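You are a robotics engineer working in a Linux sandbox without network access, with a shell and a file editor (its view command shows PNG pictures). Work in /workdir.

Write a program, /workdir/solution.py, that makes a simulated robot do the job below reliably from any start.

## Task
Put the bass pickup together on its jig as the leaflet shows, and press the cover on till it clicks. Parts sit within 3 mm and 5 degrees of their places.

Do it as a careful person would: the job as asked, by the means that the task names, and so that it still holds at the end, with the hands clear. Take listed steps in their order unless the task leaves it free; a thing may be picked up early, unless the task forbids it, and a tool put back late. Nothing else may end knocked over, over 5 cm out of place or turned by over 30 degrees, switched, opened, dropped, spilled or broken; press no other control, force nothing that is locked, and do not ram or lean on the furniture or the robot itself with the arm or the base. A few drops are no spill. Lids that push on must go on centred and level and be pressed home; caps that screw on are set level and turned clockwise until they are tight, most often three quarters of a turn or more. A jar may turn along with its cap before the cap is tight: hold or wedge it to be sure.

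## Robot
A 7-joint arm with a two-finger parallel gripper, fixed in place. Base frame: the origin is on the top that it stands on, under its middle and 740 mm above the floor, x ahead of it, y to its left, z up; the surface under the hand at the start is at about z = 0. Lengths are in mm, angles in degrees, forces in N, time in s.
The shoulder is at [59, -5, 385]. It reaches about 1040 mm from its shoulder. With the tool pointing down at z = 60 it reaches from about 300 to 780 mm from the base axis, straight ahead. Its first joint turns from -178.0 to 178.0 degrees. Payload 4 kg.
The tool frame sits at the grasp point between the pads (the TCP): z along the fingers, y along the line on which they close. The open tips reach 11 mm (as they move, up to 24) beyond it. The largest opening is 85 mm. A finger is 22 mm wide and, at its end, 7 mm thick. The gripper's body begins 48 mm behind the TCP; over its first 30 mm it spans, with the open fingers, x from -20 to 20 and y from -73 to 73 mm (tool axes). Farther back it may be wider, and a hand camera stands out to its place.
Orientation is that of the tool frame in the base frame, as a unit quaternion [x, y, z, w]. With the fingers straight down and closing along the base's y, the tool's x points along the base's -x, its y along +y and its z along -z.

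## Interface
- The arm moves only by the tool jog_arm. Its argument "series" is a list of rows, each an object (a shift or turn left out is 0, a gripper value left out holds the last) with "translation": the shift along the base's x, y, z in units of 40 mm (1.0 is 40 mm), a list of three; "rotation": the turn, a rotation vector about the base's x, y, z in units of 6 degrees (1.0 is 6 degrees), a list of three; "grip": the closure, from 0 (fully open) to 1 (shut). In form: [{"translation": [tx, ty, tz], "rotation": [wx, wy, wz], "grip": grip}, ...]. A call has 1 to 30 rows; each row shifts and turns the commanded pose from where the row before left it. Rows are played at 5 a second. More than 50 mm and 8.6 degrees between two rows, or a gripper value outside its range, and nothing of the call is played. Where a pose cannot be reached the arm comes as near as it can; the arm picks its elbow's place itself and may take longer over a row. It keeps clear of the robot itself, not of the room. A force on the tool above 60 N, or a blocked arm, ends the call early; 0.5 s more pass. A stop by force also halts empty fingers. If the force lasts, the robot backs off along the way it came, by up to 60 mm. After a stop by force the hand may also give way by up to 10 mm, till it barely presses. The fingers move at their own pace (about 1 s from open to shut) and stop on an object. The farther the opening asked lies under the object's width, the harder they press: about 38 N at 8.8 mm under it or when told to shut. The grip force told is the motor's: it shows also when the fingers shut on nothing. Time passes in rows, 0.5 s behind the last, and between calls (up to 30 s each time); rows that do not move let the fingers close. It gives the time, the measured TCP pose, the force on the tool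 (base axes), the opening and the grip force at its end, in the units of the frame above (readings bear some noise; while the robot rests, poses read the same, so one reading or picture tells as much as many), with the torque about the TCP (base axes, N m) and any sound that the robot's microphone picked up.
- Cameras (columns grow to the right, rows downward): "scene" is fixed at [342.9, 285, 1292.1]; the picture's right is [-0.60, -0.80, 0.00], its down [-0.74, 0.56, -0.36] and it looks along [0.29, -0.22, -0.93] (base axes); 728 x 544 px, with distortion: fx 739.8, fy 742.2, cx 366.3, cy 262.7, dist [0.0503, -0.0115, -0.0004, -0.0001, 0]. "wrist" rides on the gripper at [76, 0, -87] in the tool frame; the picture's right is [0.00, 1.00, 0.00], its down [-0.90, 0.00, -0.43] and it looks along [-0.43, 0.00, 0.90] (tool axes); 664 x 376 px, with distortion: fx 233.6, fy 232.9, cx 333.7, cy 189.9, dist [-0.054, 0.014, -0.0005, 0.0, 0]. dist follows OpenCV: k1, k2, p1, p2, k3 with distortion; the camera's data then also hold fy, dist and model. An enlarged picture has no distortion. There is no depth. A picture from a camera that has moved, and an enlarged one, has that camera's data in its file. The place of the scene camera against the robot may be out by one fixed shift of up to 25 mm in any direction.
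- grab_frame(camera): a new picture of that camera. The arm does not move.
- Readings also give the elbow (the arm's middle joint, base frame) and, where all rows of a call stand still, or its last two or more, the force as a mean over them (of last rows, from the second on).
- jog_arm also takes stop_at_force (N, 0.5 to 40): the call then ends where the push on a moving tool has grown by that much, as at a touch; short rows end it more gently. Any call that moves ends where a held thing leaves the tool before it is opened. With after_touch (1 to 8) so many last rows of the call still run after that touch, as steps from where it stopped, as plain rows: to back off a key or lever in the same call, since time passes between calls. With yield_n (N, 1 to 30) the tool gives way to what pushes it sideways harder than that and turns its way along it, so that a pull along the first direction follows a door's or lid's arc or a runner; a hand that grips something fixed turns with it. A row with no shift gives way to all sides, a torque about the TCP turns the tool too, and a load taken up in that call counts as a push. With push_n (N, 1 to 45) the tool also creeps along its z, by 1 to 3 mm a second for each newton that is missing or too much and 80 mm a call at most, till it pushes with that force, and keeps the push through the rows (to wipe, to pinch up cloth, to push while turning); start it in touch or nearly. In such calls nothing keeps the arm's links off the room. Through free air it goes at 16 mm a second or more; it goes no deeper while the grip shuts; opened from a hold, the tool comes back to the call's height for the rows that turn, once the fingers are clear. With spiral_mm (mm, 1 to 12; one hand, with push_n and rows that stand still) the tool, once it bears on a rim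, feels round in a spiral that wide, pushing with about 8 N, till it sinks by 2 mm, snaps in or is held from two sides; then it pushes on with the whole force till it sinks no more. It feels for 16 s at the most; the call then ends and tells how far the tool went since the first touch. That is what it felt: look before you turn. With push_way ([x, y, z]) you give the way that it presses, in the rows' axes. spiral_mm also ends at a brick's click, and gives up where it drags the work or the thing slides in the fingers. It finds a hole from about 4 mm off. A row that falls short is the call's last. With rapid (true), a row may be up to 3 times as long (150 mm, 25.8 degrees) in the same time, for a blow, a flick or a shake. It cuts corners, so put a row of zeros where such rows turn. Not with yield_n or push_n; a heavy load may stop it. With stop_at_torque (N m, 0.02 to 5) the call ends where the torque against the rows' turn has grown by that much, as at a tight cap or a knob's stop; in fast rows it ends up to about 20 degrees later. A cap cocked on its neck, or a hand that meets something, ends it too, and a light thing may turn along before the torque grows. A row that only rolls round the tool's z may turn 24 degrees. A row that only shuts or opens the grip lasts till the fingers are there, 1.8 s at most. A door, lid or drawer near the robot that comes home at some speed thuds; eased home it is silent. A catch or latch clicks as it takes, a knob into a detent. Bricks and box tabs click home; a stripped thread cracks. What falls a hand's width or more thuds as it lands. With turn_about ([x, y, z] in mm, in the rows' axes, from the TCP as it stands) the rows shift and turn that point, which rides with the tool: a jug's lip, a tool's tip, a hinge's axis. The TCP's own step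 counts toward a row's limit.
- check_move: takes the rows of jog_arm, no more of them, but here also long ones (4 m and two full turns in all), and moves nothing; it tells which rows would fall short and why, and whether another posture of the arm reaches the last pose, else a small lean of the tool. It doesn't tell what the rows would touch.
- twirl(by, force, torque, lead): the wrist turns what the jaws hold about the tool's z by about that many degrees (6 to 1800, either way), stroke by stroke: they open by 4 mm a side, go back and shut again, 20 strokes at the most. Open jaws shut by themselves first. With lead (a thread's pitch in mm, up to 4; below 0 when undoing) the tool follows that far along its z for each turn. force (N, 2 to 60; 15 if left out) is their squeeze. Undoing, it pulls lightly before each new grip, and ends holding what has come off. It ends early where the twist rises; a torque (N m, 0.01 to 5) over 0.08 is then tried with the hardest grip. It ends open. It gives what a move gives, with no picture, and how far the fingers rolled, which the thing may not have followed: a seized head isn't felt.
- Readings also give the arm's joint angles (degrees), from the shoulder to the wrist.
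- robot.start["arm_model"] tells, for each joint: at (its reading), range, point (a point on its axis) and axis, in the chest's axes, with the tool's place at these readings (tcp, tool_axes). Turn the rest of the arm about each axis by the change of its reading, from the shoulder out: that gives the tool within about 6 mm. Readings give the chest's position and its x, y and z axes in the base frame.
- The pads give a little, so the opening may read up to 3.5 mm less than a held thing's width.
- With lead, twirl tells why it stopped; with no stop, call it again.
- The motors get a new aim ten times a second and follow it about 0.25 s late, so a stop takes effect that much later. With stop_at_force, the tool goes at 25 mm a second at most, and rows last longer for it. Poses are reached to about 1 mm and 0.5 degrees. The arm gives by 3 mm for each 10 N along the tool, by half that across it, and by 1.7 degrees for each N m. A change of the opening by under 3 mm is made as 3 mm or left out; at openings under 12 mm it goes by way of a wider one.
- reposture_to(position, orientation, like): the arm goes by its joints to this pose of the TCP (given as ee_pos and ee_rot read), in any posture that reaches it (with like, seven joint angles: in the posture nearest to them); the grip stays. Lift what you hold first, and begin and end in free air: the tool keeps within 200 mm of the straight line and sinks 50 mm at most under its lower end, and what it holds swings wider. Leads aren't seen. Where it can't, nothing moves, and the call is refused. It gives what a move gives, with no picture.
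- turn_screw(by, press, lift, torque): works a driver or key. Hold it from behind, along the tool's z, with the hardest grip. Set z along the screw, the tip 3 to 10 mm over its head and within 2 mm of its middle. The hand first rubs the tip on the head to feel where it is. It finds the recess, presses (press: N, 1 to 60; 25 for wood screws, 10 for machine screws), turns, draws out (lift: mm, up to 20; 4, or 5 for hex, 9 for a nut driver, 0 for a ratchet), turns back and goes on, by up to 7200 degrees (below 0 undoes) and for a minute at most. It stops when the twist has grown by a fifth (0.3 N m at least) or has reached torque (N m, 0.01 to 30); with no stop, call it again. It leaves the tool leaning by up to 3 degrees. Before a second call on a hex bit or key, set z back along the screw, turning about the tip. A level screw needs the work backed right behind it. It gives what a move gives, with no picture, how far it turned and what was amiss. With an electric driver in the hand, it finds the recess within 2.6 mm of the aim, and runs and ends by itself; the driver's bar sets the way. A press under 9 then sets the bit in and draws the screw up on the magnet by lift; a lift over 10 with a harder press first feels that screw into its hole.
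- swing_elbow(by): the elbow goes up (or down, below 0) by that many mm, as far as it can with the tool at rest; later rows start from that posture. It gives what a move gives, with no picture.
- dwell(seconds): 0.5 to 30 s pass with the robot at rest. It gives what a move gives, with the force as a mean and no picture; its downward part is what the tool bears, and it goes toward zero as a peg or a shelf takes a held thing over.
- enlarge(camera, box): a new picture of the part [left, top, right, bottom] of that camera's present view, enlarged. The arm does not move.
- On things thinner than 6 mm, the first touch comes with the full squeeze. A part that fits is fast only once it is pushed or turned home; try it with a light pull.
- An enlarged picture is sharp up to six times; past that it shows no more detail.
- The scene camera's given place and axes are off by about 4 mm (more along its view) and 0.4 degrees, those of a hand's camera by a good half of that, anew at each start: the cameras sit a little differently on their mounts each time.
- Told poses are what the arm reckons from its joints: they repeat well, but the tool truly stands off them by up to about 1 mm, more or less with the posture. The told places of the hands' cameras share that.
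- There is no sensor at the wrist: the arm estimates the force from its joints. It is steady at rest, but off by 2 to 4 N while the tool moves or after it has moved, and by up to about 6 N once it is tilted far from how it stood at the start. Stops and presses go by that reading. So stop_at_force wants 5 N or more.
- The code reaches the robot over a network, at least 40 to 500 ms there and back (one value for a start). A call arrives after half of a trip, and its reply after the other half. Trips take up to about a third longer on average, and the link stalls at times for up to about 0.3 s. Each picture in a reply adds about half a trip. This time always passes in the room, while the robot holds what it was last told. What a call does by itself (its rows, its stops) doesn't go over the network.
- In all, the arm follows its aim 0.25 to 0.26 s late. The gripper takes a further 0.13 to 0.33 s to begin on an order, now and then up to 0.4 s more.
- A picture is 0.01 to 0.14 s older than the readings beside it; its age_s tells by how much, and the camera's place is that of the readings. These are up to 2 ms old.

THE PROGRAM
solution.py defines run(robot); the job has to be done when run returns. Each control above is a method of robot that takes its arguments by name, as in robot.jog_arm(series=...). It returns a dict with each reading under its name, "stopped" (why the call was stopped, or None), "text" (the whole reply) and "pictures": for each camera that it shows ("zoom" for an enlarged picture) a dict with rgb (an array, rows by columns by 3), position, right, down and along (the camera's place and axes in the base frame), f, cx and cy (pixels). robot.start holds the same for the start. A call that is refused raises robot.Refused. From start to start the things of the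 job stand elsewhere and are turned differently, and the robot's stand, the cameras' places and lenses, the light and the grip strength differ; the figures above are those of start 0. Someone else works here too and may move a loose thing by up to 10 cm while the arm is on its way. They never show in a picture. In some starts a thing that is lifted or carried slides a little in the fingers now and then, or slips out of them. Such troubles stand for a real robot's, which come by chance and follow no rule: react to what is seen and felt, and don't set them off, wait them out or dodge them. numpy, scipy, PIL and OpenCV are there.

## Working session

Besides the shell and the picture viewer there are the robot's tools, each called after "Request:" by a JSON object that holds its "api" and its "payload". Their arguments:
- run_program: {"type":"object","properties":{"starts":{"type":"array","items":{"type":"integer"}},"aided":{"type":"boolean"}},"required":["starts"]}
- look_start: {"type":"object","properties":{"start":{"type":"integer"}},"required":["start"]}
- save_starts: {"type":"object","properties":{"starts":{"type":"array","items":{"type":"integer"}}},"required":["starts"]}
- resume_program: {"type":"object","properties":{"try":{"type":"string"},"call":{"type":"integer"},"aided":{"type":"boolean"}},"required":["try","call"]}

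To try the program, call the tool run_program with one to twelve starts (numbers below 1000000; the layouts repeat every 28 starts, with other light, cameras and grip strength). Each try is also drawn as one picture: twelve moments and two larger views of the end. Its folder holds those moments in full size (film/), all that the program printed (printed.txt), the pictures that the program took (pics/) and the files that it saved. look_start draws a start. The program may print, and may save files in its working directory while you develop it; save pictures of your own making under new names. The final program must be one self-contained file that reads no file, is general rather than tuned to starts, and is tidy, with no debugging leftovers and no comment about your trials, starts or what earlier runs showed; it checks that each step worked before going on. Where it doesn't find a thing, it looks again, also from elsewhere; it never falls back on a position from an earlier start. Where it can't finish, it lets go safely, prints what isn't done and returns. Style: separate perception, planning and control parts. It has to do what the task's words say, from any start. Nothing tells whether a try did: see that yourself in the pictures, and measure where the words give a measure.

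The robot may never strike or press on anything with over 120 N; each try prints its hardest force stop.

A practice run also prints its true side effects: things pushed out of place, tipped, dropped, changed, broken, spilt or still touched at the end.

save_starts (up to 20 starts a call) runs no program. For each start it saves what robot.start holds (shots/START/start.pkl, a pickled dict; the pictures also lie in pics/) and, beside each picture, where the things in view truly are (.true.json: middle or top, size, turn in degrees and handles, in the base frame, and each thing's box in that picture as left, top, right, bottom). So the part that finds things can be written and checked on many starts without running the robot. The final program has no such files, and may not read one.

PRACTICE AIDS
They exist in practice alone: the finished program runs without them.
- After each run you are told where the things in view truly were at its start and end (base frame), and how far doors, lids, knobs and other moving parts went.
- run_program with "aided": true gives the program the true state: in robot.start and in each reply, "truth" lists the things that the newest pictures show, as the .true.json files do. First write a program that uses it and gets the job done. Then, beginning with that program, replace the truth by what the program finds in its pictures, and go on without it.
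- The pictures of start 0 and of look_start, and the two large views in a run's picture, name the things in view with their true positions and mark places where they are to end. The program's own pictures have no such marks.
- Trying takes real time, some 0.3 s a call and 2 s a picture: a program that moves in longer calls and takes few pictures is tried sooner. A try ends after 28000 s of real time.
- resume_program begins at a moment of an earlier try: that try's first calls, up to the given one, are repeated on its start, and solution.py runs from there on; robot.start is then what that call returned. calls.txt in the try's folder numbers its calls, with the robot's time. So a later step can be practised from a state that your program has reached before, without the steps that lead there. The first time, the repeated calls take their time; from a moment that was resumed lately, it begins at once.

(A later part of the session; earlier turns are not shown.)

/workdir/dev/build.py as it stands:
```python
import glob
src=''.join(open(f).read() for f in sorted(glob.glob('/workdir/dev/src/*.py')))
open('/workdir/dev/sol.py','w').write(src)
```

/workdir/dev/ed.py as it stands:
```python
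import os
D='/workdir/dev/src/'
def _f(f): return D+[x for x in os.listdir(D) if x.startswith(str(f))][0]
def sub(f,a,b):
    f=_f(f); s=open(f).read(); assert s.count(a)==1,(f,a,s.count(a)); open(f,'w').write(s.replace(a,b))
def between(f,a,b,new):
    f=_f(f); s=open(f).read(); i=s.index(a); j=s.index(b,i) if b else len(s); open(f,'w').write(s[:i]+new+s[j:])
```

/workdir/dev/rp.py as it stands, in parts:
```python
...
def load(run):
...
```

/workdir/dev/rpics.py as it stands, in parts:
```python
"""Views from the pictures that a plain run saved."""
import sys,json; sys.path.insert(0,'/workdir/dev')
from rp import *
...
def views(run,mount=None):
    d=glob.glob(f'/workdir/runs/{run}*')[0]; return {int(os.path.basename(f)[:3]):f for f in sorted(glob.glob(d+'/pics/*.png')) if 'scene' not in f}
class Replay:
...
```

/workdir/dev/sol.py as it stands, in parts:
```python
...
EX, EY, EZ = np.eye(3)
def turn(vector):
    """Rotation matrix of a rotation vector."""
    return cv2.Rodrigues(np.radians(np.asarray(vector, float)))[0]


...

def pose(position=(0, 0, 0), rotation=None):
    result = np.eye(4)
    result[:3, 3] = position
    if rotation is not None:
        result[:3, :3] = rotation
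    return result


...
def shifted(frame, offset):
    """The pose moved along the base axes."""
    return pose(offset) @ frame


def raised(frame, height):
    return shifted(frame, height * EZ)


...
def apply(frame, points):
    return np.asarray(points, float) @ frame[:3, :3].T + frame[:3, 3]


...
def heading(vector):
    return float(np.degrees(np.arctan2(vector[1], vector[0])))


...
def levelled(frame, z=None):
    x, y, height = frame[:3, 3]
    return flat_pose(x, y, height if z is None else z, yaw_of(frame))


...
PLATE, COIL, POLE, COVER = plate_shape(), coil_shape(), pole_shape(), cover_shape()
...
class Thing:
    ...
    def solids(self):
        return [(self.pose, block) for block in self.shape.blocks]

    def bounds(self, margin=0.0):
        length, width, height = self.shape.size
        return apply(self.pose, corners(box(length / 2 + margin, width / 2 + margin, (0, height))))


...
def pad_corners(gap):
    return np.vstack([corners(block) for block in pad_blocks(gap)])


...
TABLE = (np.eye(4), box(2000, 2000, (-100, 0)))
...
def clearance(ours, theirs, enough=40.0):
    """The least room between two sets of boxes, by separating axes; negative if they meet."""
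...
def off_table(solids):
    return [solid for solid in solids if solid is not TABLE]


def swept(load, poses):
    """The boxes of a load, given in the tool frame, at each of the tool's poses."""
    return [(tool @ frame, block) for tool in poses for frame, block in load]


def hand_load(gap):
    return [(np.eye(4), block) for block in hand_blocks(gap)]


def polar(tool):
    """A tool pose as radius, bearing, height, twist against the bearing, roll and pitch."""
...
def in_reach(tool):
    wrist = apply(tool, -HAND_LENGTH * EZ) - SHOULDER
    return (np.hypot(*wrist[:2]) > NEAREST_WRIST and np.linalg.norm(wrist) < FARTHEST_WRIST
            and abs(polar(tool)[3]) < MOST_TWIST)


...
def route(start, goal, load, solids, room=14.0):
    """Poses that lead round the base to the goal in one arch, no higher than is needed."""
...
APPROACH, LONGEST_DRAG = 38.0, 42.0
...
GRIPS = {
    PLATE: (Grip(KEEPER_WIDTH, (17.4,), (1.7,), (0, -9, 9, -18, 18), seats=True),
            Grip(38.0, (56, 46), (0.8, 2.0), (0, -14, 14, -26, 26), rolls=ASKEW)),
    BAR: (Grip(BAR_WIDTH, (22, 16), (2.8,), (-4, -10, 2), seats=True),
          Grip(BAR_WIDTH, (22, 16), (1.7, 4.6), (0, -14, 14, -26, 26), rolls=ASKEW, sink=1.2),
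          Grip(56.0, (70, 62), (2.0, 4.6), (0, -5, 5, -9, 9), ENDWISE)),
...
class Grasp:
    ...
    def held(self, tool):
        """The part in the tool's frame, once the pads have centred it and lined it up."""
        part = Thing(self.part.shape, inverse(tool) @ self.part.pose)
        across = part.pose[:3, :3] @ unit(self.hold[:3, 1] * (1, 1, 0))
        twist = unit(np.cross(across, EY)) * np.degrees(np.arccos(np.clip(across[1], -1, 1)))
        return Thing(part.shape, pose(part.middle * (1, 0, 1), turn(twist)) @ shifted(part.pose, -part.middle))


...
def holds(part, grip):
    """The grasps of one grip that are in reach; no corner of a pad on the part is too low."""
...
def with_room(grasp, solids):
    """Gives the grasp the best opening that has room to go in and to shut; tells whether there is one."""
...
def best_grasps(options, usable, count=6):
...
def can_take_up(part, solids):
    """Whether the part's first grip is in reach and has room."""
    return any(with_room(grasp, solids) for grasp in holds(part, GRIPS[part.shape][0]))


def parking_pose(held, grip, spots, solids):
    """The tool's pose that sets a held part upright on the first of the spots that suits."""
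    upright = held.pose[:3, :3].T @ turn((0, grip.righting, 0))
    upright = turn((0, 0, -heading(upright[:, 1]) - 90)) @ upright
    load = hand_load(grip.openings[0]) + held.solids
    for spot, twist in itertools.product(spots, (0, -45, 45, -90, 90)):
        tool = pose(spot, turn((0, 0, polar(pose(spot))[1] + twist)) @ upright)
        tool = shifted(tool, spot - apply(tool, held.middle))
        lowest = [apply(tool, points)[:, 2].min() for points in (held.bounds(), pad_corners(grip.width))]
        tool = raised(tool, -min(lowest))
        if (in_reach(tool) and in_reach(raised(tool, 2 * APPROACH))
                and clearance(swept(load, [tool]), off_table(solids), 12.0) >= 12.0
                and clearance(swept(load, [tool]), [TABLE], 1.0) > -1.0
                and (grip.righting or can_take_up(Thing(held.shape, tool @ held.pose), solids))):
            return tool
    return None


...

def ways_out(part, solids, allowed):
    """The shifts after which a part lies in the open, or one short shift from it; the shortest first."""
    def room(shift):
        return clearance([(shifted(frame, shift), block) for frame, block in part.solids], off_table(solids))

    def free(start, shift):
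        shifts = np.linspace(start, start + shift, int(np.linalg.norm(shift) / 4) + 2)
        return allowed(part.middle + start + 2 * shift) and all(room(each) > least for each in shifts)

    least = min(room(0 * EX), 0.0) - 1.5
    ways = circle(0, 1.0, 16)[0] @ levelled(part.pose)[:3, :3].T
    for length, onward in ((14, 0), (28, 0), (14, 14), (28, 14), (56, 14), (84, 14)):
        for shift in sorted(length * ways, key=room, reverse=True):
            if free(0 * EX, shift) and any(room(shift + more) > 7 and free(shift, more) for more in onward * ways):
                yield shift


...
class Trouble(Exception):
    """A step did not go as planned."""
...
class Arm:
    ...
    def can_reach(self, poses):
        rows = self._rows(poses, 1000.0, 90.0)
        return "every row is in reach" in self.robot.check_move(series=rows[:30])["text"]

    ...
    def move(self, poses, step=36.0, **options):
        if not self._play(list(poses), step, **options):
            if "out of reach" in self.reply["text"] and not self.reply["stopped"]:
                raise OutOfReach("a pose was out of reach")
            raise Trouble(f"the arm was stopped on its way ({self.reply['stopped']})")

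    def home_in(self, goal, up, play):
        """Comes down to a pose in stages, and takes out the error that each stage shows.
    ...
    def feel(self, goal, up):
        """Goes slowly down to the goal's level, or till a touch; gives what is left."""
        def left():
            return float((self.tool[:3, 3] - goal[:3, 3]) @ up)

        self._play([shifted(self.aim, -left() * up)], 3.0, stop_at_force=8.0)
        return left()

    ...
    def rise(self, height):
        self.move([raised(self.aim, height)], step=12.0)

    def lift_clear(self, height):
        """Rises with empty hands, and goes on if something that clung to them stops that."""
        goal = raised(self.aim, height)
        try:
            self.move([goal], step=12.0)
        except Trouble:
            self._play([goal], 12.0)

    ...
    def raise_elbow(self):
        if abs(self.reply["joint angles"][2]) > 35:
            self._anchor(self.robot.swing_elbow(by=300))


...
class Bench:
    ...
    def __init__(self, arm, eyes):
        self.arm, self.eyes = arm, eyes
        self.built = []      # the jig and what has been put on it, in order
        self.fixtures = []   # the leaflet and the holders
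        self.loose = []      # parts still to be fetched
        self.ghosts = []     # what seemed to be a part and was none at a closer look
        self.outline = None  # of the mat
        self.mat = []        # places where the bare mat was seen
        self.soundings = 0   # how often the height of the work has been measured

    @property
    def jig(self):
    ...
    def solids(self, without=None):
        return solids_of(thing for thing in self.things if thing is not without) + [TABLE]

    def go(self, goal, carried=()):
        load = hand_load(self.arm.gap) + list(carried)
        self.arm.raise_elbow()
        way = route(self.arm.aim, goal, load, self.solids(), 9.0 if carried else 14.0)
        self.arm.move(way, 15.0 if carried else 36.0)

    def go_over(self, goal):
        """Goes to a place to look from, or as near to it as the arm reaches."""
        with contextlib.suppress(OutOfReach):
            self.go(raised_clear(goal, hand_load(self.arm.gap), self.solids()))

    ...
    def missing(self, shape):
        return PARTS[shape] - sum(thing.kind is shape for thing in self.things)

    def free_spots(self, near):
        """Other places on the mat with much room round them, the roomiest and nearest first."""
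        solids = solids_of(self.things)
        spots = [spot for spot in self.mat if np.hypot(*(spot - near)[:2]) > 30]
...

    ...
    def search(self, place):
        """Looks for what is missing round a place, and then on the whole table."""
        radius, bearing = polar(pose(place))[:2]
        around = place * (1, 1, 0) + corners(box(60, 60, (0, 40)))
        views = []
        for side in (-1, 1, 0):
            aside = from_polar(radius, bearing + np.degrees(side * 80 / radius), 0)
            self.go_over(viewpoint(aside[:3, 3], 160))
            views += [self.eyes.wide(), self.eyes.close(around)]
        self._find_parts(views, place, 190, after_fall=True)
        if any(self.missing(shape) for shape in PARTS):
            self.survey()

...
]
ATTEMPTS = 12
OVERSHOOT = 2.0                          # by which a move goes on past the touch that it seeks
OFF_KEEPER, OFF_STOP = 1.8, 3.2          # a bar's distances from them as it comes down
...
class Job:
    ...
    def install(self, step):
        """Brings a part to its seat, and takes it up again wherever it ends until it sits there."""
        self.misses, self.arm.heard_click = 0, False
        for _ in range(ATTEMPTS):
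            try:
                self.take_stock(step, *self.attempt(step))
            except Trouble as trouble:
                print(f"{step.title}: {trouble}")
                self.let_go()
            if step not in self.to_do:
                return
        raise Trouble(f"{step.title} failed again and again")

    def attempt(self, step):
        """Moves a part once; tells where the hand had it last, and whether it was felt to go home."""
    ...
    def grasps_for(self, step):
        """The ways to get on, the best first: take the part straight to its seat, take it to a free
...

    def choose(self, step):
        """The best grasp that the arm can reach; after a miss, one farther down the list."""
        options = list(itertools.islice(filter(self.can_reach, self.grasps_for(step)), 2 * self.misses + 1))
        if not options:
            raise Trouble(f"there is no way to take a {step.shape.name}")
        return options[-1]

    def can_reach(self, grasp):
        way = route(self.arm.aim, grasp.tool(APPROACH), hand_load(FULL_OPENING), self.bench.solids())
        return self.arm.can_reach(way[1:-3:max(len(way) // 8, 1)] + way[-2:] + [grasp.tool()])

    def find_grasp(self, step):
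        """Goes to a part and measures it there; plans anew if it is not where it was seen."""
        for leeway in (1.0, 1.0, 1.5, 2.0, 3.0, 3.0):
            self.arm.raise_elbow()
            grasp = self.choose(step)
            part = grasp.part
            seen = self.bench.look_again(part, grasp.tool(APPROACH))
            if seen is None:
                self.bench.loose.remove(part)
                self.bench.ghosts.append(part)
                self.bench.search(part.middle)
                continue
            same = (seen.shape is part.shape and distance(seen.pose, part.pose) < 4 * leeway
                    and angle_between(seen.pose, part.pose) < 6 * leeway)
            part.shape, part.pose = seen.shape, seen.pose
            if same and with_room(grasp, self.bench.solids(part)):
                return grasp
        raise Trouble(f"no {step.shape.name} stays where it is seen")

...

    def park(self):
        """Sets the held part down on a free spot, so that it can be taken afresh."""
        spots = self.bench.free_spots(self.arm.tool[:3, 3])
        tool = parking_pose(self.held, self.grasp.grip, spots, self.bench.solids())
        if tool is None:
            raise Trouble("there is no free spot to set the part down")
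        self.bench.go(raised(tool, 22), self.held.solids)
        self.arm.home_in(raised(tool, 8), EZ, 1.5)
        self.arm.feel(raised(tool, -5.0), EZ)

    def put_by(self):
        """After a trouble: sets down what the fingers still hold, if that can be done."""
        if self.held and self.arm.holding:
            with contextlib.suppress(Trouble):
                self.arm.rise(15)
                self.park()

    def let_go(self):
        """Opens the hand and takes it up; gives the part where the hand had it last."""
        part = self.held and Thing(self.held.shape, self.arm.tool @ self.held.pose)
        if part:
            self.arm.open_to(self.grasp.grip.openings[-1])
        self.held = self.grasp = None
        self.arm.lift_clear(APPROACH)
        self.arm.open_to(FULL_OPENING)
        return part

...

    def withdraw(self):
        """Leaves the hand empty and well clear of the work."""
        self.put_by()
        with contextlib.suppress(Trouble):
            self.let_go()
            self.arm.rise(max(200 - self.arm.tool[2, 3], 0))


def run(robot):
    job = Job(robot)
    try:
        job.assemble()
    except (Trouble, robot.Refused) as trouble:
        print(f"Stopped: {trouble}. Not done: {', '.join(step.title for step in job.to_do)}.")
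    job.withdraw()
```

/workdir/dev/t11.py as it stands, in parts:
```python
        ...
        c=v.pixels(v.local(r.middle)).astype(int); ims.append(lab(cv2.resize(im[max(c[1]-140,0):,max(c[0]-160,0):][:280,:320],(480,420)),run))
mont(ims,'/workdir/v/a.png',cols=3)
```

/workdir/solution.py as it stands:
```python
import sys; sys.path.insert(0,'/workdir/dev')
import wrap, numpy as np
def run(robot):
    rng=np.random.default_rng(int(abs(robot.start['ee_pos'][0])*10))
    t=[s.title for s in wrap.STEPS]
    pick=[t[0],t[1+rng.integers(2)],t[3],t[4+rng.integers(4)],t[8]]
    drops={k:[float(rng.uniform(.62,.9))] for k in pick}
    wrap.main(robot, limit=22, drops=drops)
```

```bash
cd /workdir; ls runs/048_start115/pics | grep -E "^5[1-4][0-9]_.*png" | tr '\n' ' '; cat dev/mont.py; cat > dev/t20.py <<'E'
import sys,json; sys.path.insert(0,'/workdir/dev')
from rpics import *
run=sys.argv[1]; d=glob.glob(f'/workdir/runs/{run}*')[0]+'/pics'
ims=[]
for i in sys.argv[2:]:
    f=glob.glob(f'{d}/{int(i):03d}_*.png')[0]; im=cv2.imread(f); im=cv2.resize(im,(500,283)); cv2.putText(im,i,(5,20),0,.7,(0,255,255),2); ims.append(im)
while len(ims)%3: ims.append(0*ims[0])
cv2.imwrite('/workdir/v/a.png',np.vstack([np.hstack(ims[i:i+3]) for i in range(0,len(ims),3)]))
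E
```

```text
513_zoom.png 516_zoom.png 518_zoom.png 520_zoom.png 531_zoom.png 532_zoom.png import cv2,numpy as np,pickle,sys
def mont(ims,out,cols=3,size=(664,377)):
    ims=[cv2.resize(i,size,interpolation=cv2.INTER_AREA) if (i.shape[1],i.shape[0])!=size else i for i in ims]
    while len(ims)%cols: ims.append(np.zeros_like(ims[0]))
    cv2.imwrite(out,np.vstack([np.hstack(ims[i:i+cols]) for i in range(0,len(ims),cols)]))
def lab(im,t):
    im=np.ascontiguousarray(im[:,:,::-1]).copy(); cv2.putText(im,str(t),(5,18),0,.6,(0,255,255),1); return im
if __name__=='__main__':
    L=pickle.load(open(sys.argv[1],'rb')); tags=sys.argv[3:]
    mont([lab(l[3]['rgb'],l[0]) for t in tags for l in L if l[0]==t],sys.argv[2])
```

```bash
cd /workdir; ls runs/048_start115/pics | grep -E "^(5[5-9][0-9]|6[0-4][0-9])_.*png" | tr '\n' ' '; python3 dev/t20.py 048_start115 551 565 573 598 636 690
```

```text
551_zoom.png 553_zoom.png 556_zoom.png 561_zoom.png 563_zoom.png 565_zoom.png 569_zoom.png 571_zoom.png 573_zoom.png 575_wrist.png 576_zoom.png 579_wrist.png 580_zoom.png 583_wrist.png 584_zoom.png 585_zoom.png 594_zoom.png 596_zoom.png 598_zoom.png 602_wrist.png 603_zoom.png 606_wrist.png 607_zoom.png 610_wrist.png 611_zoom.png 614_zoom.png 616_zoom.png 617_zoom.png 618_zoom.png 621_zoom.png 622_zoom.png 623_zoom.png 626_zoom.png 630_zoom.png 633_zoom.png 636_zoom.png 639_zoom.png 642_wrist.png 645_wrist.png 648_wrist.png 
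```

View /workdir/v/a.png

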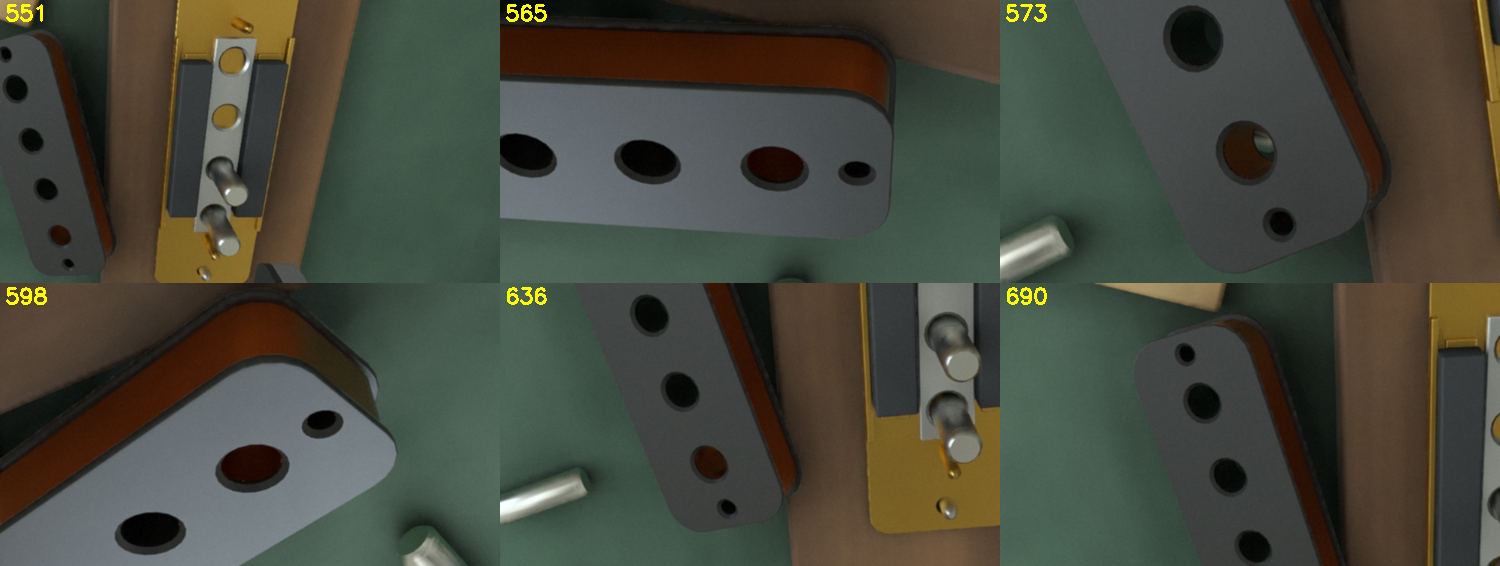

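```bash
cd /workdir; awk '$1>=337 && $1<=466' runs/048_start115/log.txt | cut -c1-260; ls runs/048_start115/pics | grep -E "^(3[6-9][0-9]|4[0-9][0-9]|5[01][0-9])_.*png" | tr '\n' ' '
```

```text
337  678 look_again pole piece [449.1   4.    0.2] y-0 t0.0 m0.89 | e[0.1 0.  0.2] y-71 t0 [0.0, 26.0] mv 1.5
346  692 feel -0.6 off [0.2 0.2] F [0.7, 1.0, 1.0]
348  695 shut gap 7.9 force 33.7
353  704 PRINT pole piece 1: DROPPED
366  724 inspect m0.42 [0.09 0.51 2.51] r[-0.  0.  0.]
366  724 check False pla[20, 37] bar[22, 30] bar[22, 30] pie[42, 53] coi[30, 44]
379  743 search [ 581. -107.   65.] -> pole piece [ 590.3 -155.9   -0. ] y-0 t0.0 m0.66 | e[-1.7  0.1 -0. ] y15 t0 [0.0, 26.0]; pole piece [561.4 -28.4  -0. ] y-0 t0.0 m0.78 | e[-1.6 -2.4  9. ] y25 t90 [-1.0, 9.0]; fallen pole piece [561.5 -26.5   0. ] y66 t0.
381  750 choose pole piece grip 0 end -15 cost 0.0 open 26 polar [270.  11.  38.   4.   0.  -0.]
387  768 look_again pole piece [326.7  51.3   0. ] y0 t0.0 m0.69 | e[-0.3  0.3  0. ] y37 t0 [0.0, 26.0] mv 1.7
393  778 feel -0.1 off [ 0.1 -0.5] F [-0.1, -0.4, 0.9]
395  781 shut gap 7.9 force 34.1
399  789 look_at_hold m0.87 d[0.1 0.  0. ] r[ 0. -0. -0.] | exy [-0.3  0.2] foot 51.8 vs [52.0, 78.0] t1
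409  803 lower 14.3 at [ 2.42 -4.08 22.11] r[-0.7 -0.3 -0. ]
414  808 look_at_hold m0.83 d[-0.2 -0.  -0. ] r[-0.  0.  0.] | exy [-0.4  0.2] foot 53.8 vs [54.0, 80.0] t1
424  822 lower 14.1 at [ 2.42 -2.7  21.91] r[-0.5 -0.5 -0.3]
428  825 look_at_hold m0.74 d[-0.2 -0.  -0. ] r[-0.  0.  0.] | exy [-0.8 -0.2] foot 53.1 vs [53.0, 80.0] t2
438  839 lower 14.2 at [-1.04 -0.93 22.01] r[0.  0.  0.2]
443  844 look_at_hold m0.90 d[ 0.4 -0.  -0. ] r[-0.   1.9  0. ] | exy [-0.4  0.5] foot 53.9 vs [54.0, 81.0] t2
453  859 lower -1.6 at [0.31 0.53 6.51] r[-0.2 -0.  -0.3]
466  880 inspect m0.87 [ 0.18  0.93 -0.26] r[-0.  0. -0.]
466  880 check True pla[20, 37] bar[22, 30] bar[22, 30] pie[22, 48]
466  880 ===== pole piece 2
365_zoom.png 367_zoom.png 370_zoom.png 375_zoom.png 377_zoom.png 379_zoom.png 404_zoom.png 406_zoom.png 409_zoom.png 412_wrist.png 413_zoom.png 416_wrist.png 417_zoom.png 421_wrist.png 422_zoom.png 423_zoom.png 427_zoom.png 429_zoom.png 431_zoom.png 443_zoom.png 444_zoom.png 458_zoom.png 459_zoom.png 472_zoom.png 473_zoom.png 488_zoom.png 489_zoom.png 507_zoom.png 509_zoom.png 513_zoom.png 516_zoom.png 518_zoom.png 
```

```bash
cd /workdir; python3 dev/t20.py 048_start115 365 404 409 413 417 443 458 472 488
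```

```text
(no output)
```

View /workdir/v/a.png

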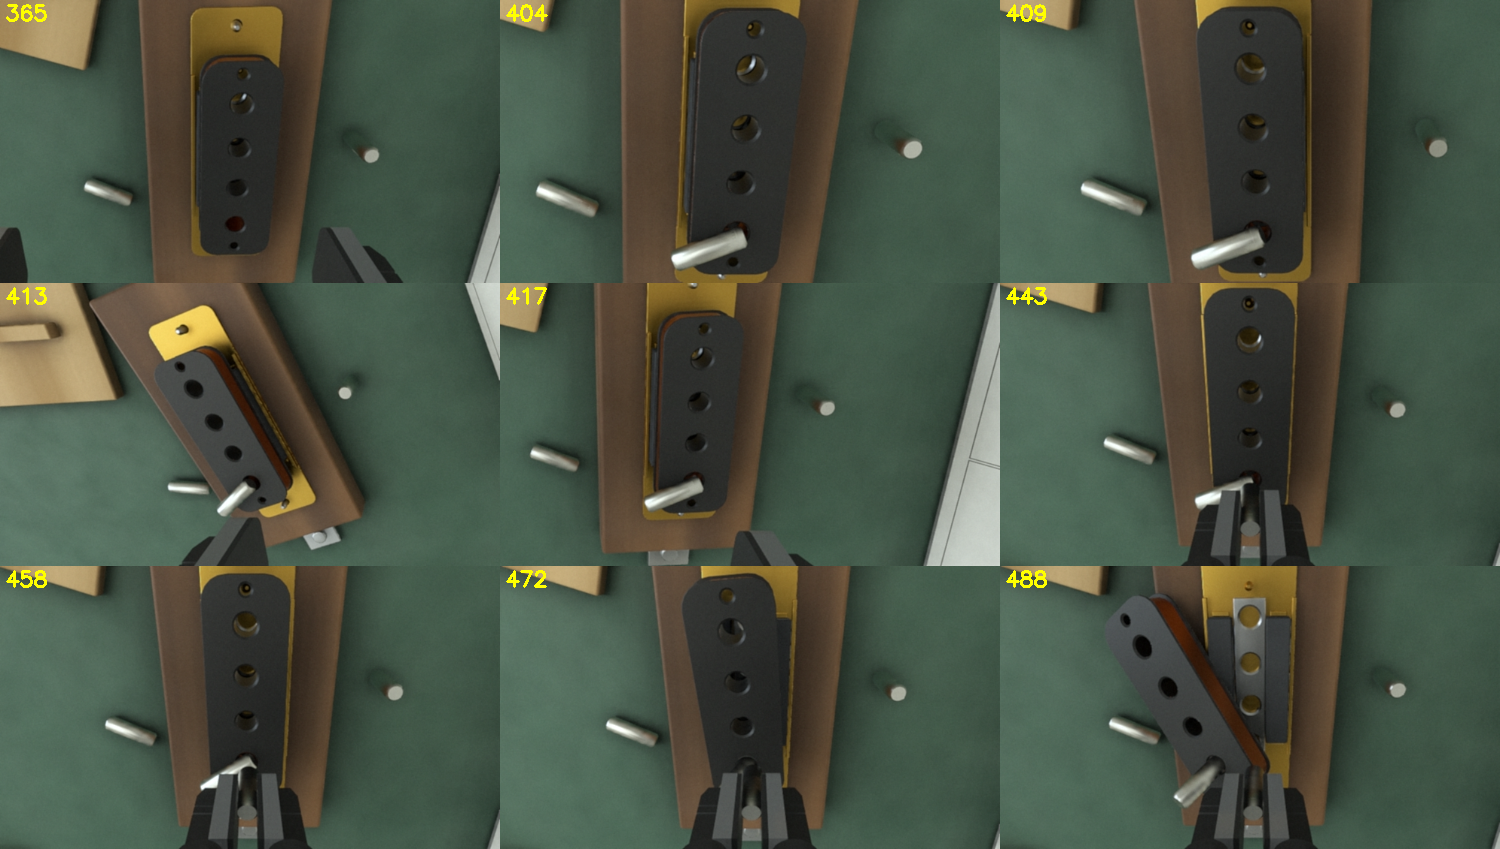

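```bash
cd /workdir; cat > dev/t21.py <<'E'
import sys,json; sys.path.insert(0,'/workdir/dev')
from rpics import *
ims=[]
for run,xy,after in (('048_start112',(651,-146),470),('048_start113',(476,-214),940),('048_start117',(132,-402),850)):
    d=f'/workdir/runs/{run}/pics'; F=sorted(glob.glob(d+'/*.json'),key=lambda f:int(os.path.basename(f).split('_')[0])); C=[]
    for f in F:
        n=int(os.path.basename(f).split('_')[0])
        if not after<n<after+140 or 'scene' in f: continue
        j=json.load(open(f)); R=np.array([j['right'],j['down'],j['along']]); l=R@(np.array([*xy,12])-j['position']); px=l[:2]/l[2]*j['f']+(j['cx'],j['cy'])
        if l[2]>0 and 60<px[0]<600 and 40<px[1]<300: C.append((j['f']/l[2],n,f,px))
    C.sort(key=lambda c:-min(c[0],3))
    for s,n,f,px in C[:3]:
        im=cv2.imread(f[:-5]+'.png'); h=int(80*s); M=np.float32([[1,0,-px[0]+h],[0,1,-px[1]+h*.7]]); im=cv2.resize(cv2.warpAffine(im,M,(2*h,int(1.4*h))),(400,280)); cv2.putText(im,str(n),(5,20),0,.7,(0,255,255),2); ims.append(im)
    while len(ims)%3: ims.append(np.zeros((280,400,3),np.uint8))
cv2.imwrite('/workdir/v/a.png',np.vstack([np.hstack(ims[i:i+3]) for i in range(0,len(ims),3)]))
E
python3 dev/t21.py
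```

```text
(no output)
```

View /workdir/v/a.png

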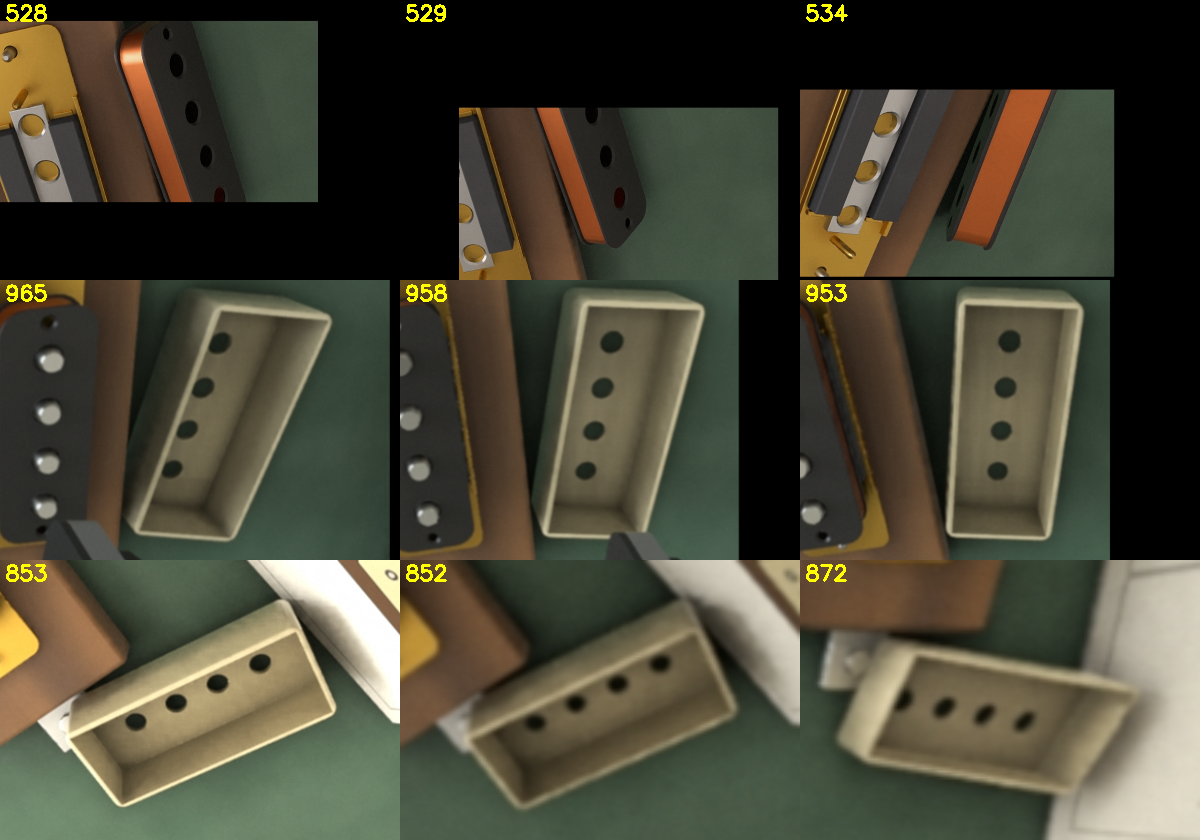

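```bash
cd /workdir; awk '$1<337' runs/048_start115/log.txt | grep -E "survey|search|PRINT" | cut -c1-420
```

```text
 26   91 survey mat 176 jig(593,-89,0 t0 m0.84) leaf(551,-240,1 t62 m0.91) part(717,29,0 t0 m0.70) dril(413,74,0 t0 m0.59) base(605,85,8 t4 m0.95) coil(558,68,2 t3 m0.74) cove(386,-155,1 t0 m0.90) ferr(733,81,12 t2 m0.97) ferr(721,42,13 t0 m0.87) pole(590,-155,0 t0 m0.66) pole(561,-28,0 t0 m0.78) pole(447,3,0 t0 m0.65) pole(325,50,0 t0 m0.68)
 59  151 PRINT base plate on the jig: DROPPED
 79  182 search [603. -61.  41.] -> base plate [603.9 -16.5  10.8] y162 t14.9 m0.99 | e[-1.2 -2.7 -5.3] y0 t15 [0.0, 37.0]
133  271 PRINT ferrite bar 1: DROPPED
153  301 search [ 586. -111.   54.] -> ferrite bar [591.1 -92.8  21.8] y1 t31.9 m0.72 | e[-7.9 11.3 -2.8] y2 t90 [22.0, 34.0]
211  440 search [ 259. -251.    6.] -> ferrite bar [ 256.2 -253.9    0.3] y131 t0.0 m0.75 | e[-0.8  0.1  0.3] y1 t0 [0.0, 8.0]
316  638 PRINT coil on its posts: DROPPED
```

```bash
cd /workdir; for d in runs/04[357]_* runs/048_start11[46]; do echo -n "$(grep -c ' survey ' $d/log.txt) "; done; echo; python3 - <<'E'
import sys; sys.path.insert(0,'/workdir/dev')
from ed import sub, between
between(50,"def parking_pose(held","def ways_out(",'''def parking_poses(held, grip, spots, solids):
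    """The tool's poses that set a held part upright on those of the spots that suit."""
    upright = held.pose[:3, :3].T @ turn((0, grip.righting, 0))
    upright = turn((0, 0, -heading(upright[:, 1]) - 90)) @ upright
    load = hand_load(grip.openings[0]) + held.solids
    for spot, twist in itertools.product(spots, (0, -45, 45, -90, 90)):
        tool = pose(spot, turn((0, 0, polar(pose(spot))[1] + twist)) @ upright)
        tool = shifted(tool, spot - apply(tool, held.middle))
        lowest = [apply(tool, points)[:, 2].min() for points in (held.bounds(), pad_corners(grip.width))]
        tool = raised(tool, -min(lowest))
        if (in_reach(tool) and in_reach(raised(tool, 2 * APPROACH))
                and clearance(swept(load, [tool]), off_table(solids), 12.0) >= 12.0
                and clearance(swept(load, [tool]), [TABLE], 1.0) > -1.0
                and (grip.righting or can_take_up(Thing(held.shape, tool @ held.pose), solids))):
            yield tool


def parking_grasps(part, spots, solids):
    """The ways to move a part to a free spot, and to set it upright there if it has fallen."""
    def usable(grasp):
        poses = parking_poses(grasp.held(grasp.tool()), grasp.grip, spots, solids)
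        return with_room(grasp, solids) and next(poses, None) is not None

    for grip in GRIPS[part.shape]:
        if not grip.seats:
            yield from best_grasps(holds(part, grip), usable, 3)


''')
between(70,"    def go(self, goal, carried=()):","    def go_over(",'''    def _way(self, goal, carried):
        load = hand_load(self.arm.gap) + list(carried)
        return route(self.arm.aim, goal, load, self.solids(), 9.0 if carried else 14.0)

    def go(self, goal, carried=()):
        self.arm.raise_elbow()
        self.arm.move(self._way(goal, carried), 15.0 if carried else 36.0)

    def can_go(self, over, goal, carried=()):
        """Whether the arm reaches all the way to one pose, and from there down to another."""
        way = self._way(over, carried)
        return self.arm.can_reach(way[1:-3:max(len(way) // 8, 1)] + way[-2:] + [goal])

''')
between(80,"    def choose(self, step):","    def find_grasp(",'''    def choose(self, step):
        """The best grasp that the arm can reach; after a miss, one farther down the list."""
        reachable = (grasp for grasp in self.grasps_for(step)
                     if self.bench.can_go(grasp.tool(APPROACH), grasp.tool()))
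        options = list(itertools.islice(reachable, 2 * self.misses + 1))
        if not options:
            raise Trouble(f"there is no way to take a {step.shape.name}")
        return options[-1]

''')
between(80,"    def park(self):","    def let_go(",'''    def park(self):
        """Sets the held part down on a free spot, so that it can be taken afresh."""
        bench, spots = self.bench, self.bench.free_spots(self.arm.tool[:3, 3])
        for tool in itertools.islice(parking_poses(self.held, self.grasp.grip, spots, bench.solids()), 40):
            if bench.can_go(raised(tool, 22), tool, self.held.solids):
                bench.go(raised(tool, 22), self.held.solids)
                self.arm.home_in(raised(tool, 8), EZ, 1.5)
                self.arm.feel(raised(tool, -5.0), EZ)
                return
        raise Trouble("there is no free spot to set the part down")

    def put_by(self):
        """After a trouble: sets down what the fingers still hold, on a free spot or else right there."""
        with contextlib.suppress(Trouble):
            if self.held and self.arm.holding:
                self.arm.lift_clear(15)
                self.park()
                return
        with contextlib.suppress(Trouble):
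            if self.held and self.arm.holding:
                self.arm.feel(levelled(self.arm.tool, 0.0), EZ)

''')
sub(60,'"""Rises with empty hands, and goes on if something that clung to them stops that."""','"""Rises, and goes on if something that clung to the hand stops that."""')
sub(70,"""        self.soundings = 0   # how often the height of the work has been measured
""","""        self.soundings = 0   # how often the height of the work has been measured
        self.surveys = 0     # how often the whole table has been looked over
""")
sub(70,"""        self.ghosts = []
        for swing in (0, -22, 22):""","""        self.ghosts, self.surveys = [], self.surveys + 1
        for swing in (0, -22, 22):""")
sub(70,'''        """Looks for what is missing round a place, and then on the whole table."""
''','''        """Looks for what is missing round a place, and then on the whole table.

        A pole piece that has been knocked over could pass for a missing one, so those near by
        have to be found anew as well.
        """
        if self.missing(POLE):
            self.loose = [part for part in self.loose
                          if part.shape is not POLE or np.hypot(*(part.middle - place)[:2]) > 110]
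''')
sub(80,"""            if step not in self.to_do:
                return
        raise""","""            if step not in self.to_do:
                return
            if self.bench.surveys >= SURVEYS:
                break
        raise""")
sub(80,"ATTEMPTS = 12\n","ATTEMPTS, SURVEYS = 12, 8                # at most, for one part and for the whole job\n")
sub(80,"""    job.withdraw()
""","""    with contextlib.suppress(Trouble, robot.Refused):
        job.withdraw()
""")
between(80,"    def withdraw(self):","def run(",'''    def withdraw(self):
        """Leaves the hand empty and well clear of the work."""
        self.put_by()
        self.let_go()
        self.arm.rise(max(200 - self.arm.tool[2, 3], 0))


''')
E
python3 dev/build.py; grep -n "parking_pose\b\|can_reach" dev/sol.py dev/wrap.py; python3 -m pyflakes dev/sol.py 2>&1 | head
```

```text
8 1 1 1 1 1 2 2 2 1 1 1 1 1 1 1 1 1 1 1 1 1 1 1 1 1 
dev/sol.py:1476:    def can_reach(self, poses):
dev/sol.py:1628:        return self.arm.can_reach(way[1:-3:max(len(way) // 8, 1)] + way[-2:] + [goal])
python3.13: No module named pyflakes
```

```bash
cd /workdir; cp dev/sol.py solution.py; python3 -c "import solution"; rm -rf runs/048_start11[25]/pics
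```

```text
(no output)
```

Request:
{"api": "run_program", "payload": {"starts": [14,15,16,17,18,19,20,21]}}

```text
start 14: the program ran to its end; ended at 689 s after 383 calls; force stops 0; side effects: none; picture: runs/049_start14/film.png
truly, at the start (base frame, mm): pickup base plate middle [518.0, 55.0, 9.0], turned 128.0 degrees; ferrite bar middle [730.0, 19.0, 18.0], turned 176.0 degrees; ferrite bar middle [733.0, 59.0, 18.0], turned 176.0 degrees; pole piece middle [223.0, -109.0, 13.0], turned -76.0 degrees; pole piece middle [611.0, 85.0, 13.0], turned 14.0 degrees; pole piece middle [231.0, -158.0, 13.0], turned 128.0 degrees; pole piece middle [346.0, 69.0, 13.0], turned 150.0 degrees; wound coil middle [489.0, -24.0, 7.0], turned -123.0 degrees; pickup cover middle [390.0, -127.0, 12.0], turned 98.0 degrees; leaflet middle [595.0, -389.0, 133.0], turned -171.0 degrees
truly, at the end (base frame, mm): pickup base plate middle [545.0, -140.0, 29.0], turned -180.0 degrees; pole piece middle [573.0, -140.0, 35.0], turned -51.0 degrees; pole piece middle [516.0, -140.0, 35.0], turned -7.0 degrees; pole piece middle [554.0, -140.0, 35.0], turned 168.0 degrees; pole piece middle [535.0, -140.0, 35.0], turned 90.0 degrees; wound coil middle [545.0, -140.0, 37.0], turned -180.0 degrees; pickup cover middle [545.0, -140.0, 34.0], turned 180.0 degrees; leaflet middle [595.0, -389.0, 133.0], turned -171.0 degrees; parts rest middle [729.0, 4.0, 8.0], turned 176.0 degrees; drilled block middle [365.0, 25.0, 7.0], turned 180.0 degrees

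start 15: the program ran to its end; ended at 702 s after 417 calls; force stops 0; side effects: none; picture: runs/049_start15/film.png
truly, at the start (base frame, mm): pickup base plate middle [602.0, -216.0, 13.0], turned 37.0 degrees; ferrite bar middle [689.0, -99.0, 18.0], turned 157.0 degrees; ferrite bar middle [704.0, -62.0, 18.0], turned 157.0 degrees; pole piece middle [525.0, 226.0, 13.0], turned -167.0 degrees; pole piece middle [554.0, -50.0, 13.0], turned -5.0 degrees; pole piece middle [615.0, 147.0, 13.0], turned -117.0 degrees; pole piece middle [639.0, 130.0, 13.0], turned -155.0 degrees; wound coil middle [573.0, 45.0, 7.0], turned 63.0 degrees; pickup cover middle [361.0, 182.0, 12.0], turned -4.0 degrees; leaflet middle [377.0, -277.0, 133.0], turned 140.0 degrees; parts rest middle [683.0, -113.0, 8.0], turned 157.0 degrees
truly, at the end (base frame, mm): pickup base plate middle [499.0, -60.0, 29.0], turned -45.0 degrees; pole piece middle [519.0, -80.0, 35.0], turned 124.0 degrees; pole piece middle [479.0, -40.0, 35.0], turned -100.0 degrees; pole piece middle [492.0, -53.0, 35.0], turned -166.0 degrees; pole piece middle [505.0, -67.0, 35.0], turned 170.0 degrees; wound coil middle [499.0, -60.0, 37.0], turned -45.0 degrees; pickup cover middle [499.0, -60.0, 34.0], turned -46.0 degrees; leaflet middle [377.0, -277.0, 133.0], turned 140.0 degrees; parts rest middle [683.0, -113.0, 8.0], turned 157.0 degrees; drilled block middle [488.0, 184.0, 7.0], turned 135.0 degrees
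base plate on the jig: the part slipped out of the fingers

start 16: the program ran to its end; ended at 582 s after 393 calls; force stops 0; side effects: none; picture: runs/049_start16/film.png
truly, at the start (base frame, mm): pickup base plate middle [715.0, 54.0, 13.0], turned 11.0 degrees; ferrite bar middle [820.0, 18.0, 18.0], turned 151.0 degrees; ferrite bar middle [839.0, 53.0, 18.0], turned 151.0 degrees; pole piece middle [396.0, -88.0, 13.0], turned 85.0 degrees; pole piece middle [449.0, -63.0, 13.0], turned 38.0 degrees; pole piece middle [646.0, -23.0, 13.0], turned -74.0 degrees; pole piece middle [499.0, -54.0, 13.0], turned 44.0 degrees; wound coil middle [516.0, -8.0, 7.0], turned -10.0 degrees; pickup cover middle [475.0, -134.0, 12.0], turned -163.0 degrees; drilled block middle [465.0, 75.0, 7.0], turned 180.0 degrees
truly, at the end (base frame, mm): pickup base plate middle [645.0, -90.0, 29.0], turned 0.0 degrees; pole piece middle [616.0, -90.0, 35.0], turned 101.0 degrees; pole piece middle [635.0, -90.0, 35.0], turned 57.0 degrees; pole piece middle [674.0, -90.0, 35.0], turned -11.0 degrees; pole piece middle [654.0, -90.0, 35.0], turned 36.0 degrees; wound coil middle [645.0, -90.0, 37.0], turned 0.0 degrees; pickup cover middle [645.0, -90.0, 34.0], turned 180.0 degrees; leaflet middle [674.0, -330.0, 133.0], turned -180.0 degrees; parts rest middle [813.0, 5.0, 8.0], turned 151.0 degrees; drilled block middle [465.0, 75.0, 7.0], turned 180.0 degrees

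start 17: the program ran to its end; ended at 738 s after 408 calls; force stops 0; side effects: none; picture: runs/049_start17/film.png
truly, at the start (base frame, mm): pickup base plate middle [427.0, 428.0, 9.0], turned 95.0 degrees; ferrite bar middle [623.0, 562.0, 18.0], turned -120.0 degrees; ferrite bar middle [589.0, 582.0, 18.0], turned -120.0 degrees; pole piece middle [354.0, 321.0, 13.0], turned -107.0 degrees; pole piece middle [394.0, 222.0, 13.0], turned 59.0 degrees; pole piece middle [410.0, 202.0, 13.0], turned 48.0 degrees; pole piece middle [356.0, 242.0, 13.0], turned 145.0 degrees; wound coil middle [522.0, 481.0, 7.0], turned -41.0 degrees; pickup cover middle [474.0, 225.0, 12.0], turned -23.0 degrees; leaflet middle [750.0, 213.0, 133.0], turned -125.0 degrees
truly, at the end (base frame, mm): pickup base plate middle [556.0, 357.0, 29.0], turned 45.0 degrees; pole piece middle [535.0, 337.0, 35.0], turned -102.0 degrees; pole piece middle [562.0, 364.0, 35.0], turned 126.0 degrees; pole piece middle [576.0, 377.0, 35.0], turned 56.0 degrees; pole piece middle [549.0, 350.0, 35.0], turned 147.0 degrees; wound coil middle [555.0, 357.0, 37.0], turned 45.0 degrees; pickup cover middle [556.0, 357.0, 34.0], turned 45.0 degrees; leaflet middle [750.0, 213.0, 133.0], turned -125.0 degrees; parts rest middle [636.0, 554.0, 8.0], turned -120.0 degrees; drilled block middle [311.0, 346.0, 7.0], turned -135.0 degrees
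base plate on the jig: the part slipped out of the fingers

start 18: the program ran to its end; ended at 609 s after 380 calls; force stops 0; side effects: none; picture: runs/049_start18/film.png
truly, at the start (base frame, mm): pickup base plate middle [608.0, 57.0, 9.0], turned 28.0 degrees; ferrite bar middle [814.0, 57.0, 18.0], turned 180.0 degrees; ferrite bar middle [814.0, 97.0, 18.0], turned 180.0 degrees; pole piece middle [528.0, -49.0, 13.0], turned 80.0 degrees; pole piece middle [420.0, 133.0, 13.0], turned -4.0 degrees; pole piece middle [698.0, -23.0, 13.0], turned 37.0 degrees; pole piece middle [416.0, -131.0, 13.0], turned -9.0 degrees; wound coil middle [308.0, -63.0, 7.0], turned 2.0 degrees; pickup cover middle [490.0, -146.0, 12.0], turned 11.0 degrees; drilled block middle [465.0, 75.0, 7.0], turned 180.0 degrees
truly, at the end (base frame, mm): pickup base plate middle [645.0, -90.0, 29.0], turned 0.0 degrees; pole piece middle [655.0, -90.0, 35.0], turned 77.0 degrees; pole piece middle [617.0, -90.0, 35.0], turned -12.0 degrees; pole piece middle [674.0, -90.0, 35.0], turned 101.0 degrees; pole piece middle [636.0, -90.0, 35.0], turned 12.0 degrees; wound coil middle [646.0, -90.0, 37.0], turned 0.0 degrees; pickup cover middle [645.0, -90.0, 34.0], turned -1.0 degrees; leaflet middle [667.0, -338.0, 133.0], turned 176.0 degrees; parts rest middle [814.0, 42.0, 8.0], turned 180.0 degrees; drilled block middle [465.0, 75.0, 7.0], turned 180.0 degrees

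start 19: the program ran to its end; ended at 615 s after 384 calls; force stops 0; side effects: none; picture: runs/049_start19/film.png
truly, at the start (base frame, mm): pickup base plate middle [603.0, 29.0, 9.0], turned 64.0 degrees; ferrite bar middle [746.0, 69.0, 18.0], turned -172.0 degrees; ferrite bar middle [741.0, 108.0, 18.0], turned -172.0 degrees; pole piece middle [319.0, 7.0, 13.0], turned -147.0 degrees; pole piece middle [485.0, 29.0, 13.0], turned -18.0 degrees; pole piece middle [276.0, 0.0, 13.0], turned 130.0 degrees; pole piece middle [408.0, -143.0, 13.0], turned -55.0 degrees; wound coil middle [510.0, 94.0, 7.0], turned -163.0 degrees; pickup cover middle [332.0, -71.0, 12.0], turned 22.0 degrees; leaflet middle [487.0, -333.0, 133.0], turned 175.0 degrees
truly, at the end (base frame, mm): pickup base plate middle [545.0, -90.0, 29.0], turned 0.0 degrees; pole piece middle [516.0, -90.0, 35.0], turned -145.0 degrees; pole piece middle [536.0, -90.0, 35.0], turned -9.0 degrees; pole piece middle [573.0, -90.0, 35.0], turned 124.0 degrees; pole piece middle [554.0, -90.0, 35.0], turned -34.0 degrees; wound coil middle [545.0, -90.0, 37.0], turned -180.0 degrees; pickup cover middle [545.0, -90.0, 34.0], turned 0.0 degrees; leaflet middle [487.0, -333.0, 133.0], turned 175.0 degrees; drilled block middle [365.0, 75.0, 7.0], turned 180.0 degrees; parts rest middle [748.0, 54.0, 8.0], turned -172.0 degrees

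start 20: the program ran to its end; ended at 601 s after 374 calls; force stops 0; side effects: none; picture: runs/049_start20/film.png
truly, at the start (base frame, mm): pickup base plate middle [570.0, 18.0, 9.0], turned -44.0 degrees; ferrite bar middle [727.0, -59.0, 18.0], turned 133.0 degrees; ferrite bar middle [756.0, -32.0, 18.0], turned 133.0 degrees; pole piece middle [475.0, 126.0, 13.0], turned -14.0 degrees; pole piece middle [510.0, 87.0, 13.0], turned -14.0 degrees; pole piece middle [392.0, 225.0, 13.0], turned 146.0 degrees; pole piece middle [553.0, 102.0, 13.0], turned -163.0 degrees; wound coil middle [618.0, 57.0, 7.0], turned 176.0 degrees; pickup cover middle [373.0, 168.0, 12.0], turned -51.0 degrees; leaflet middle [374.0, -161.0, 133.0], turned 130.0 degrees; parts rest middle [716.0, -69.0, 8.0], turned 133.0 degrees
truly, at the end (base frame, mm): pickup base plate middle [499.0, -60.0, 29.0], turned -45.0 degrees; pole piece middle [519.0, -80.0, 35.0], turned -80.0 degrees; pole piece middle [479.0, -40.0, 35.0], turned -79.0 degrees; pole piece middle [492.0, -53.0, 35.0], turned 79.0 degrees; pole piece middle [506.0, -67.0, 35.0], turned 147.0 degrees; wound coil middle [498.0, -60.0, 37.0], turned 135.0 degrees; pickup cover middle [499.0, -60.0, 34.0], turned -46.0 degrees; leaflet middle [374.0, -161.0, 133.0], turned 130.0 degrees; parts rest middle [716.0, -69.0, 8.0], turned 133.0 degrees; drilled block middle [488.0, 184.0, 7.0], turned 135.0 degrees

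start 21: the program ran to its end; ended at 4781 s after 1526 calls; force stops 0; side effects: none; picture: runs/049_start21/film.png
truly, at the start (base frame, mm): pickup base plate middle [681.0, -184.0, 14.0], turned -40.0 degrees; ferrite bar middle [678.0, -60.0, 18.0], turned -172.0 degrees; ferrite bar middle [673.0, -20.0, 18.0], turned -172.0 degrees; pole piece middle [510.0, -67.0, 13.0], turned 136.0 degrees; pole piece middle [416.0, 10.0, 13.0], turned 107.0 degrees; pole piece middle [444.0, 10.0, 13.0], turned -123.0 degrees; wound coil middle [156.0, -85.0, 7.0], turned 145.0 degrees; pickup cover middle [280.0, -177.0, 12.0], turned 160.0 degrees; parts rest middle [680.0, -75.0, 8.0], turned -172.0 degrees; drilled block middle [288.0, -28.0, 7.0], turned -164.0 degrees
truly, at the end (base frame, mm): pickup base plate middle [495.0, -140.0, 29.0], turned 0.0 degrees; ferrite bar middle [496.0, -129.0, 26.0], turned 180.0 degrees; ferrite bar middle [496.0, -152.0, 26.0], turned -180.0 degrees; pole piece middle [510.0, -67.0, 13.0], turned 136.0 degrees; pole piece middle [416.0, 10.0, 13.0], turned 107.0 degrees; pole piece middle [444.0, 10.0, 13.0], turned -123.0 degrees; pole piece middle [316.0, 24.0, 4.0], turned -164.0 degrees; wound coil middle [156.0, -85.0, 7.0], turned 145.0 degrees; pickup cover middle [280.0, -177.0, 12.0], turned 160.0 degrees; parts rest middle [679.0, -80.0, 8.0], turned -172.0 degrees; leaflet middle [471.0, -380.0, 133.0], turned -175.0 degrees; drilled block middle [288.0, -28.0, 7.0], turned -164.0 degrees
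ferrite bar 1: the part slipped out of the fingers
ferrite bar 1: the part slipped out of the fingers
coil on its posts: no coil stays where it is seen
Stopped: coil on its posts failed again and again. Not done: coil on its posts, pole piece 1, pole piece 2, pole piece 3, pole piece 4, cover pressed on.
```

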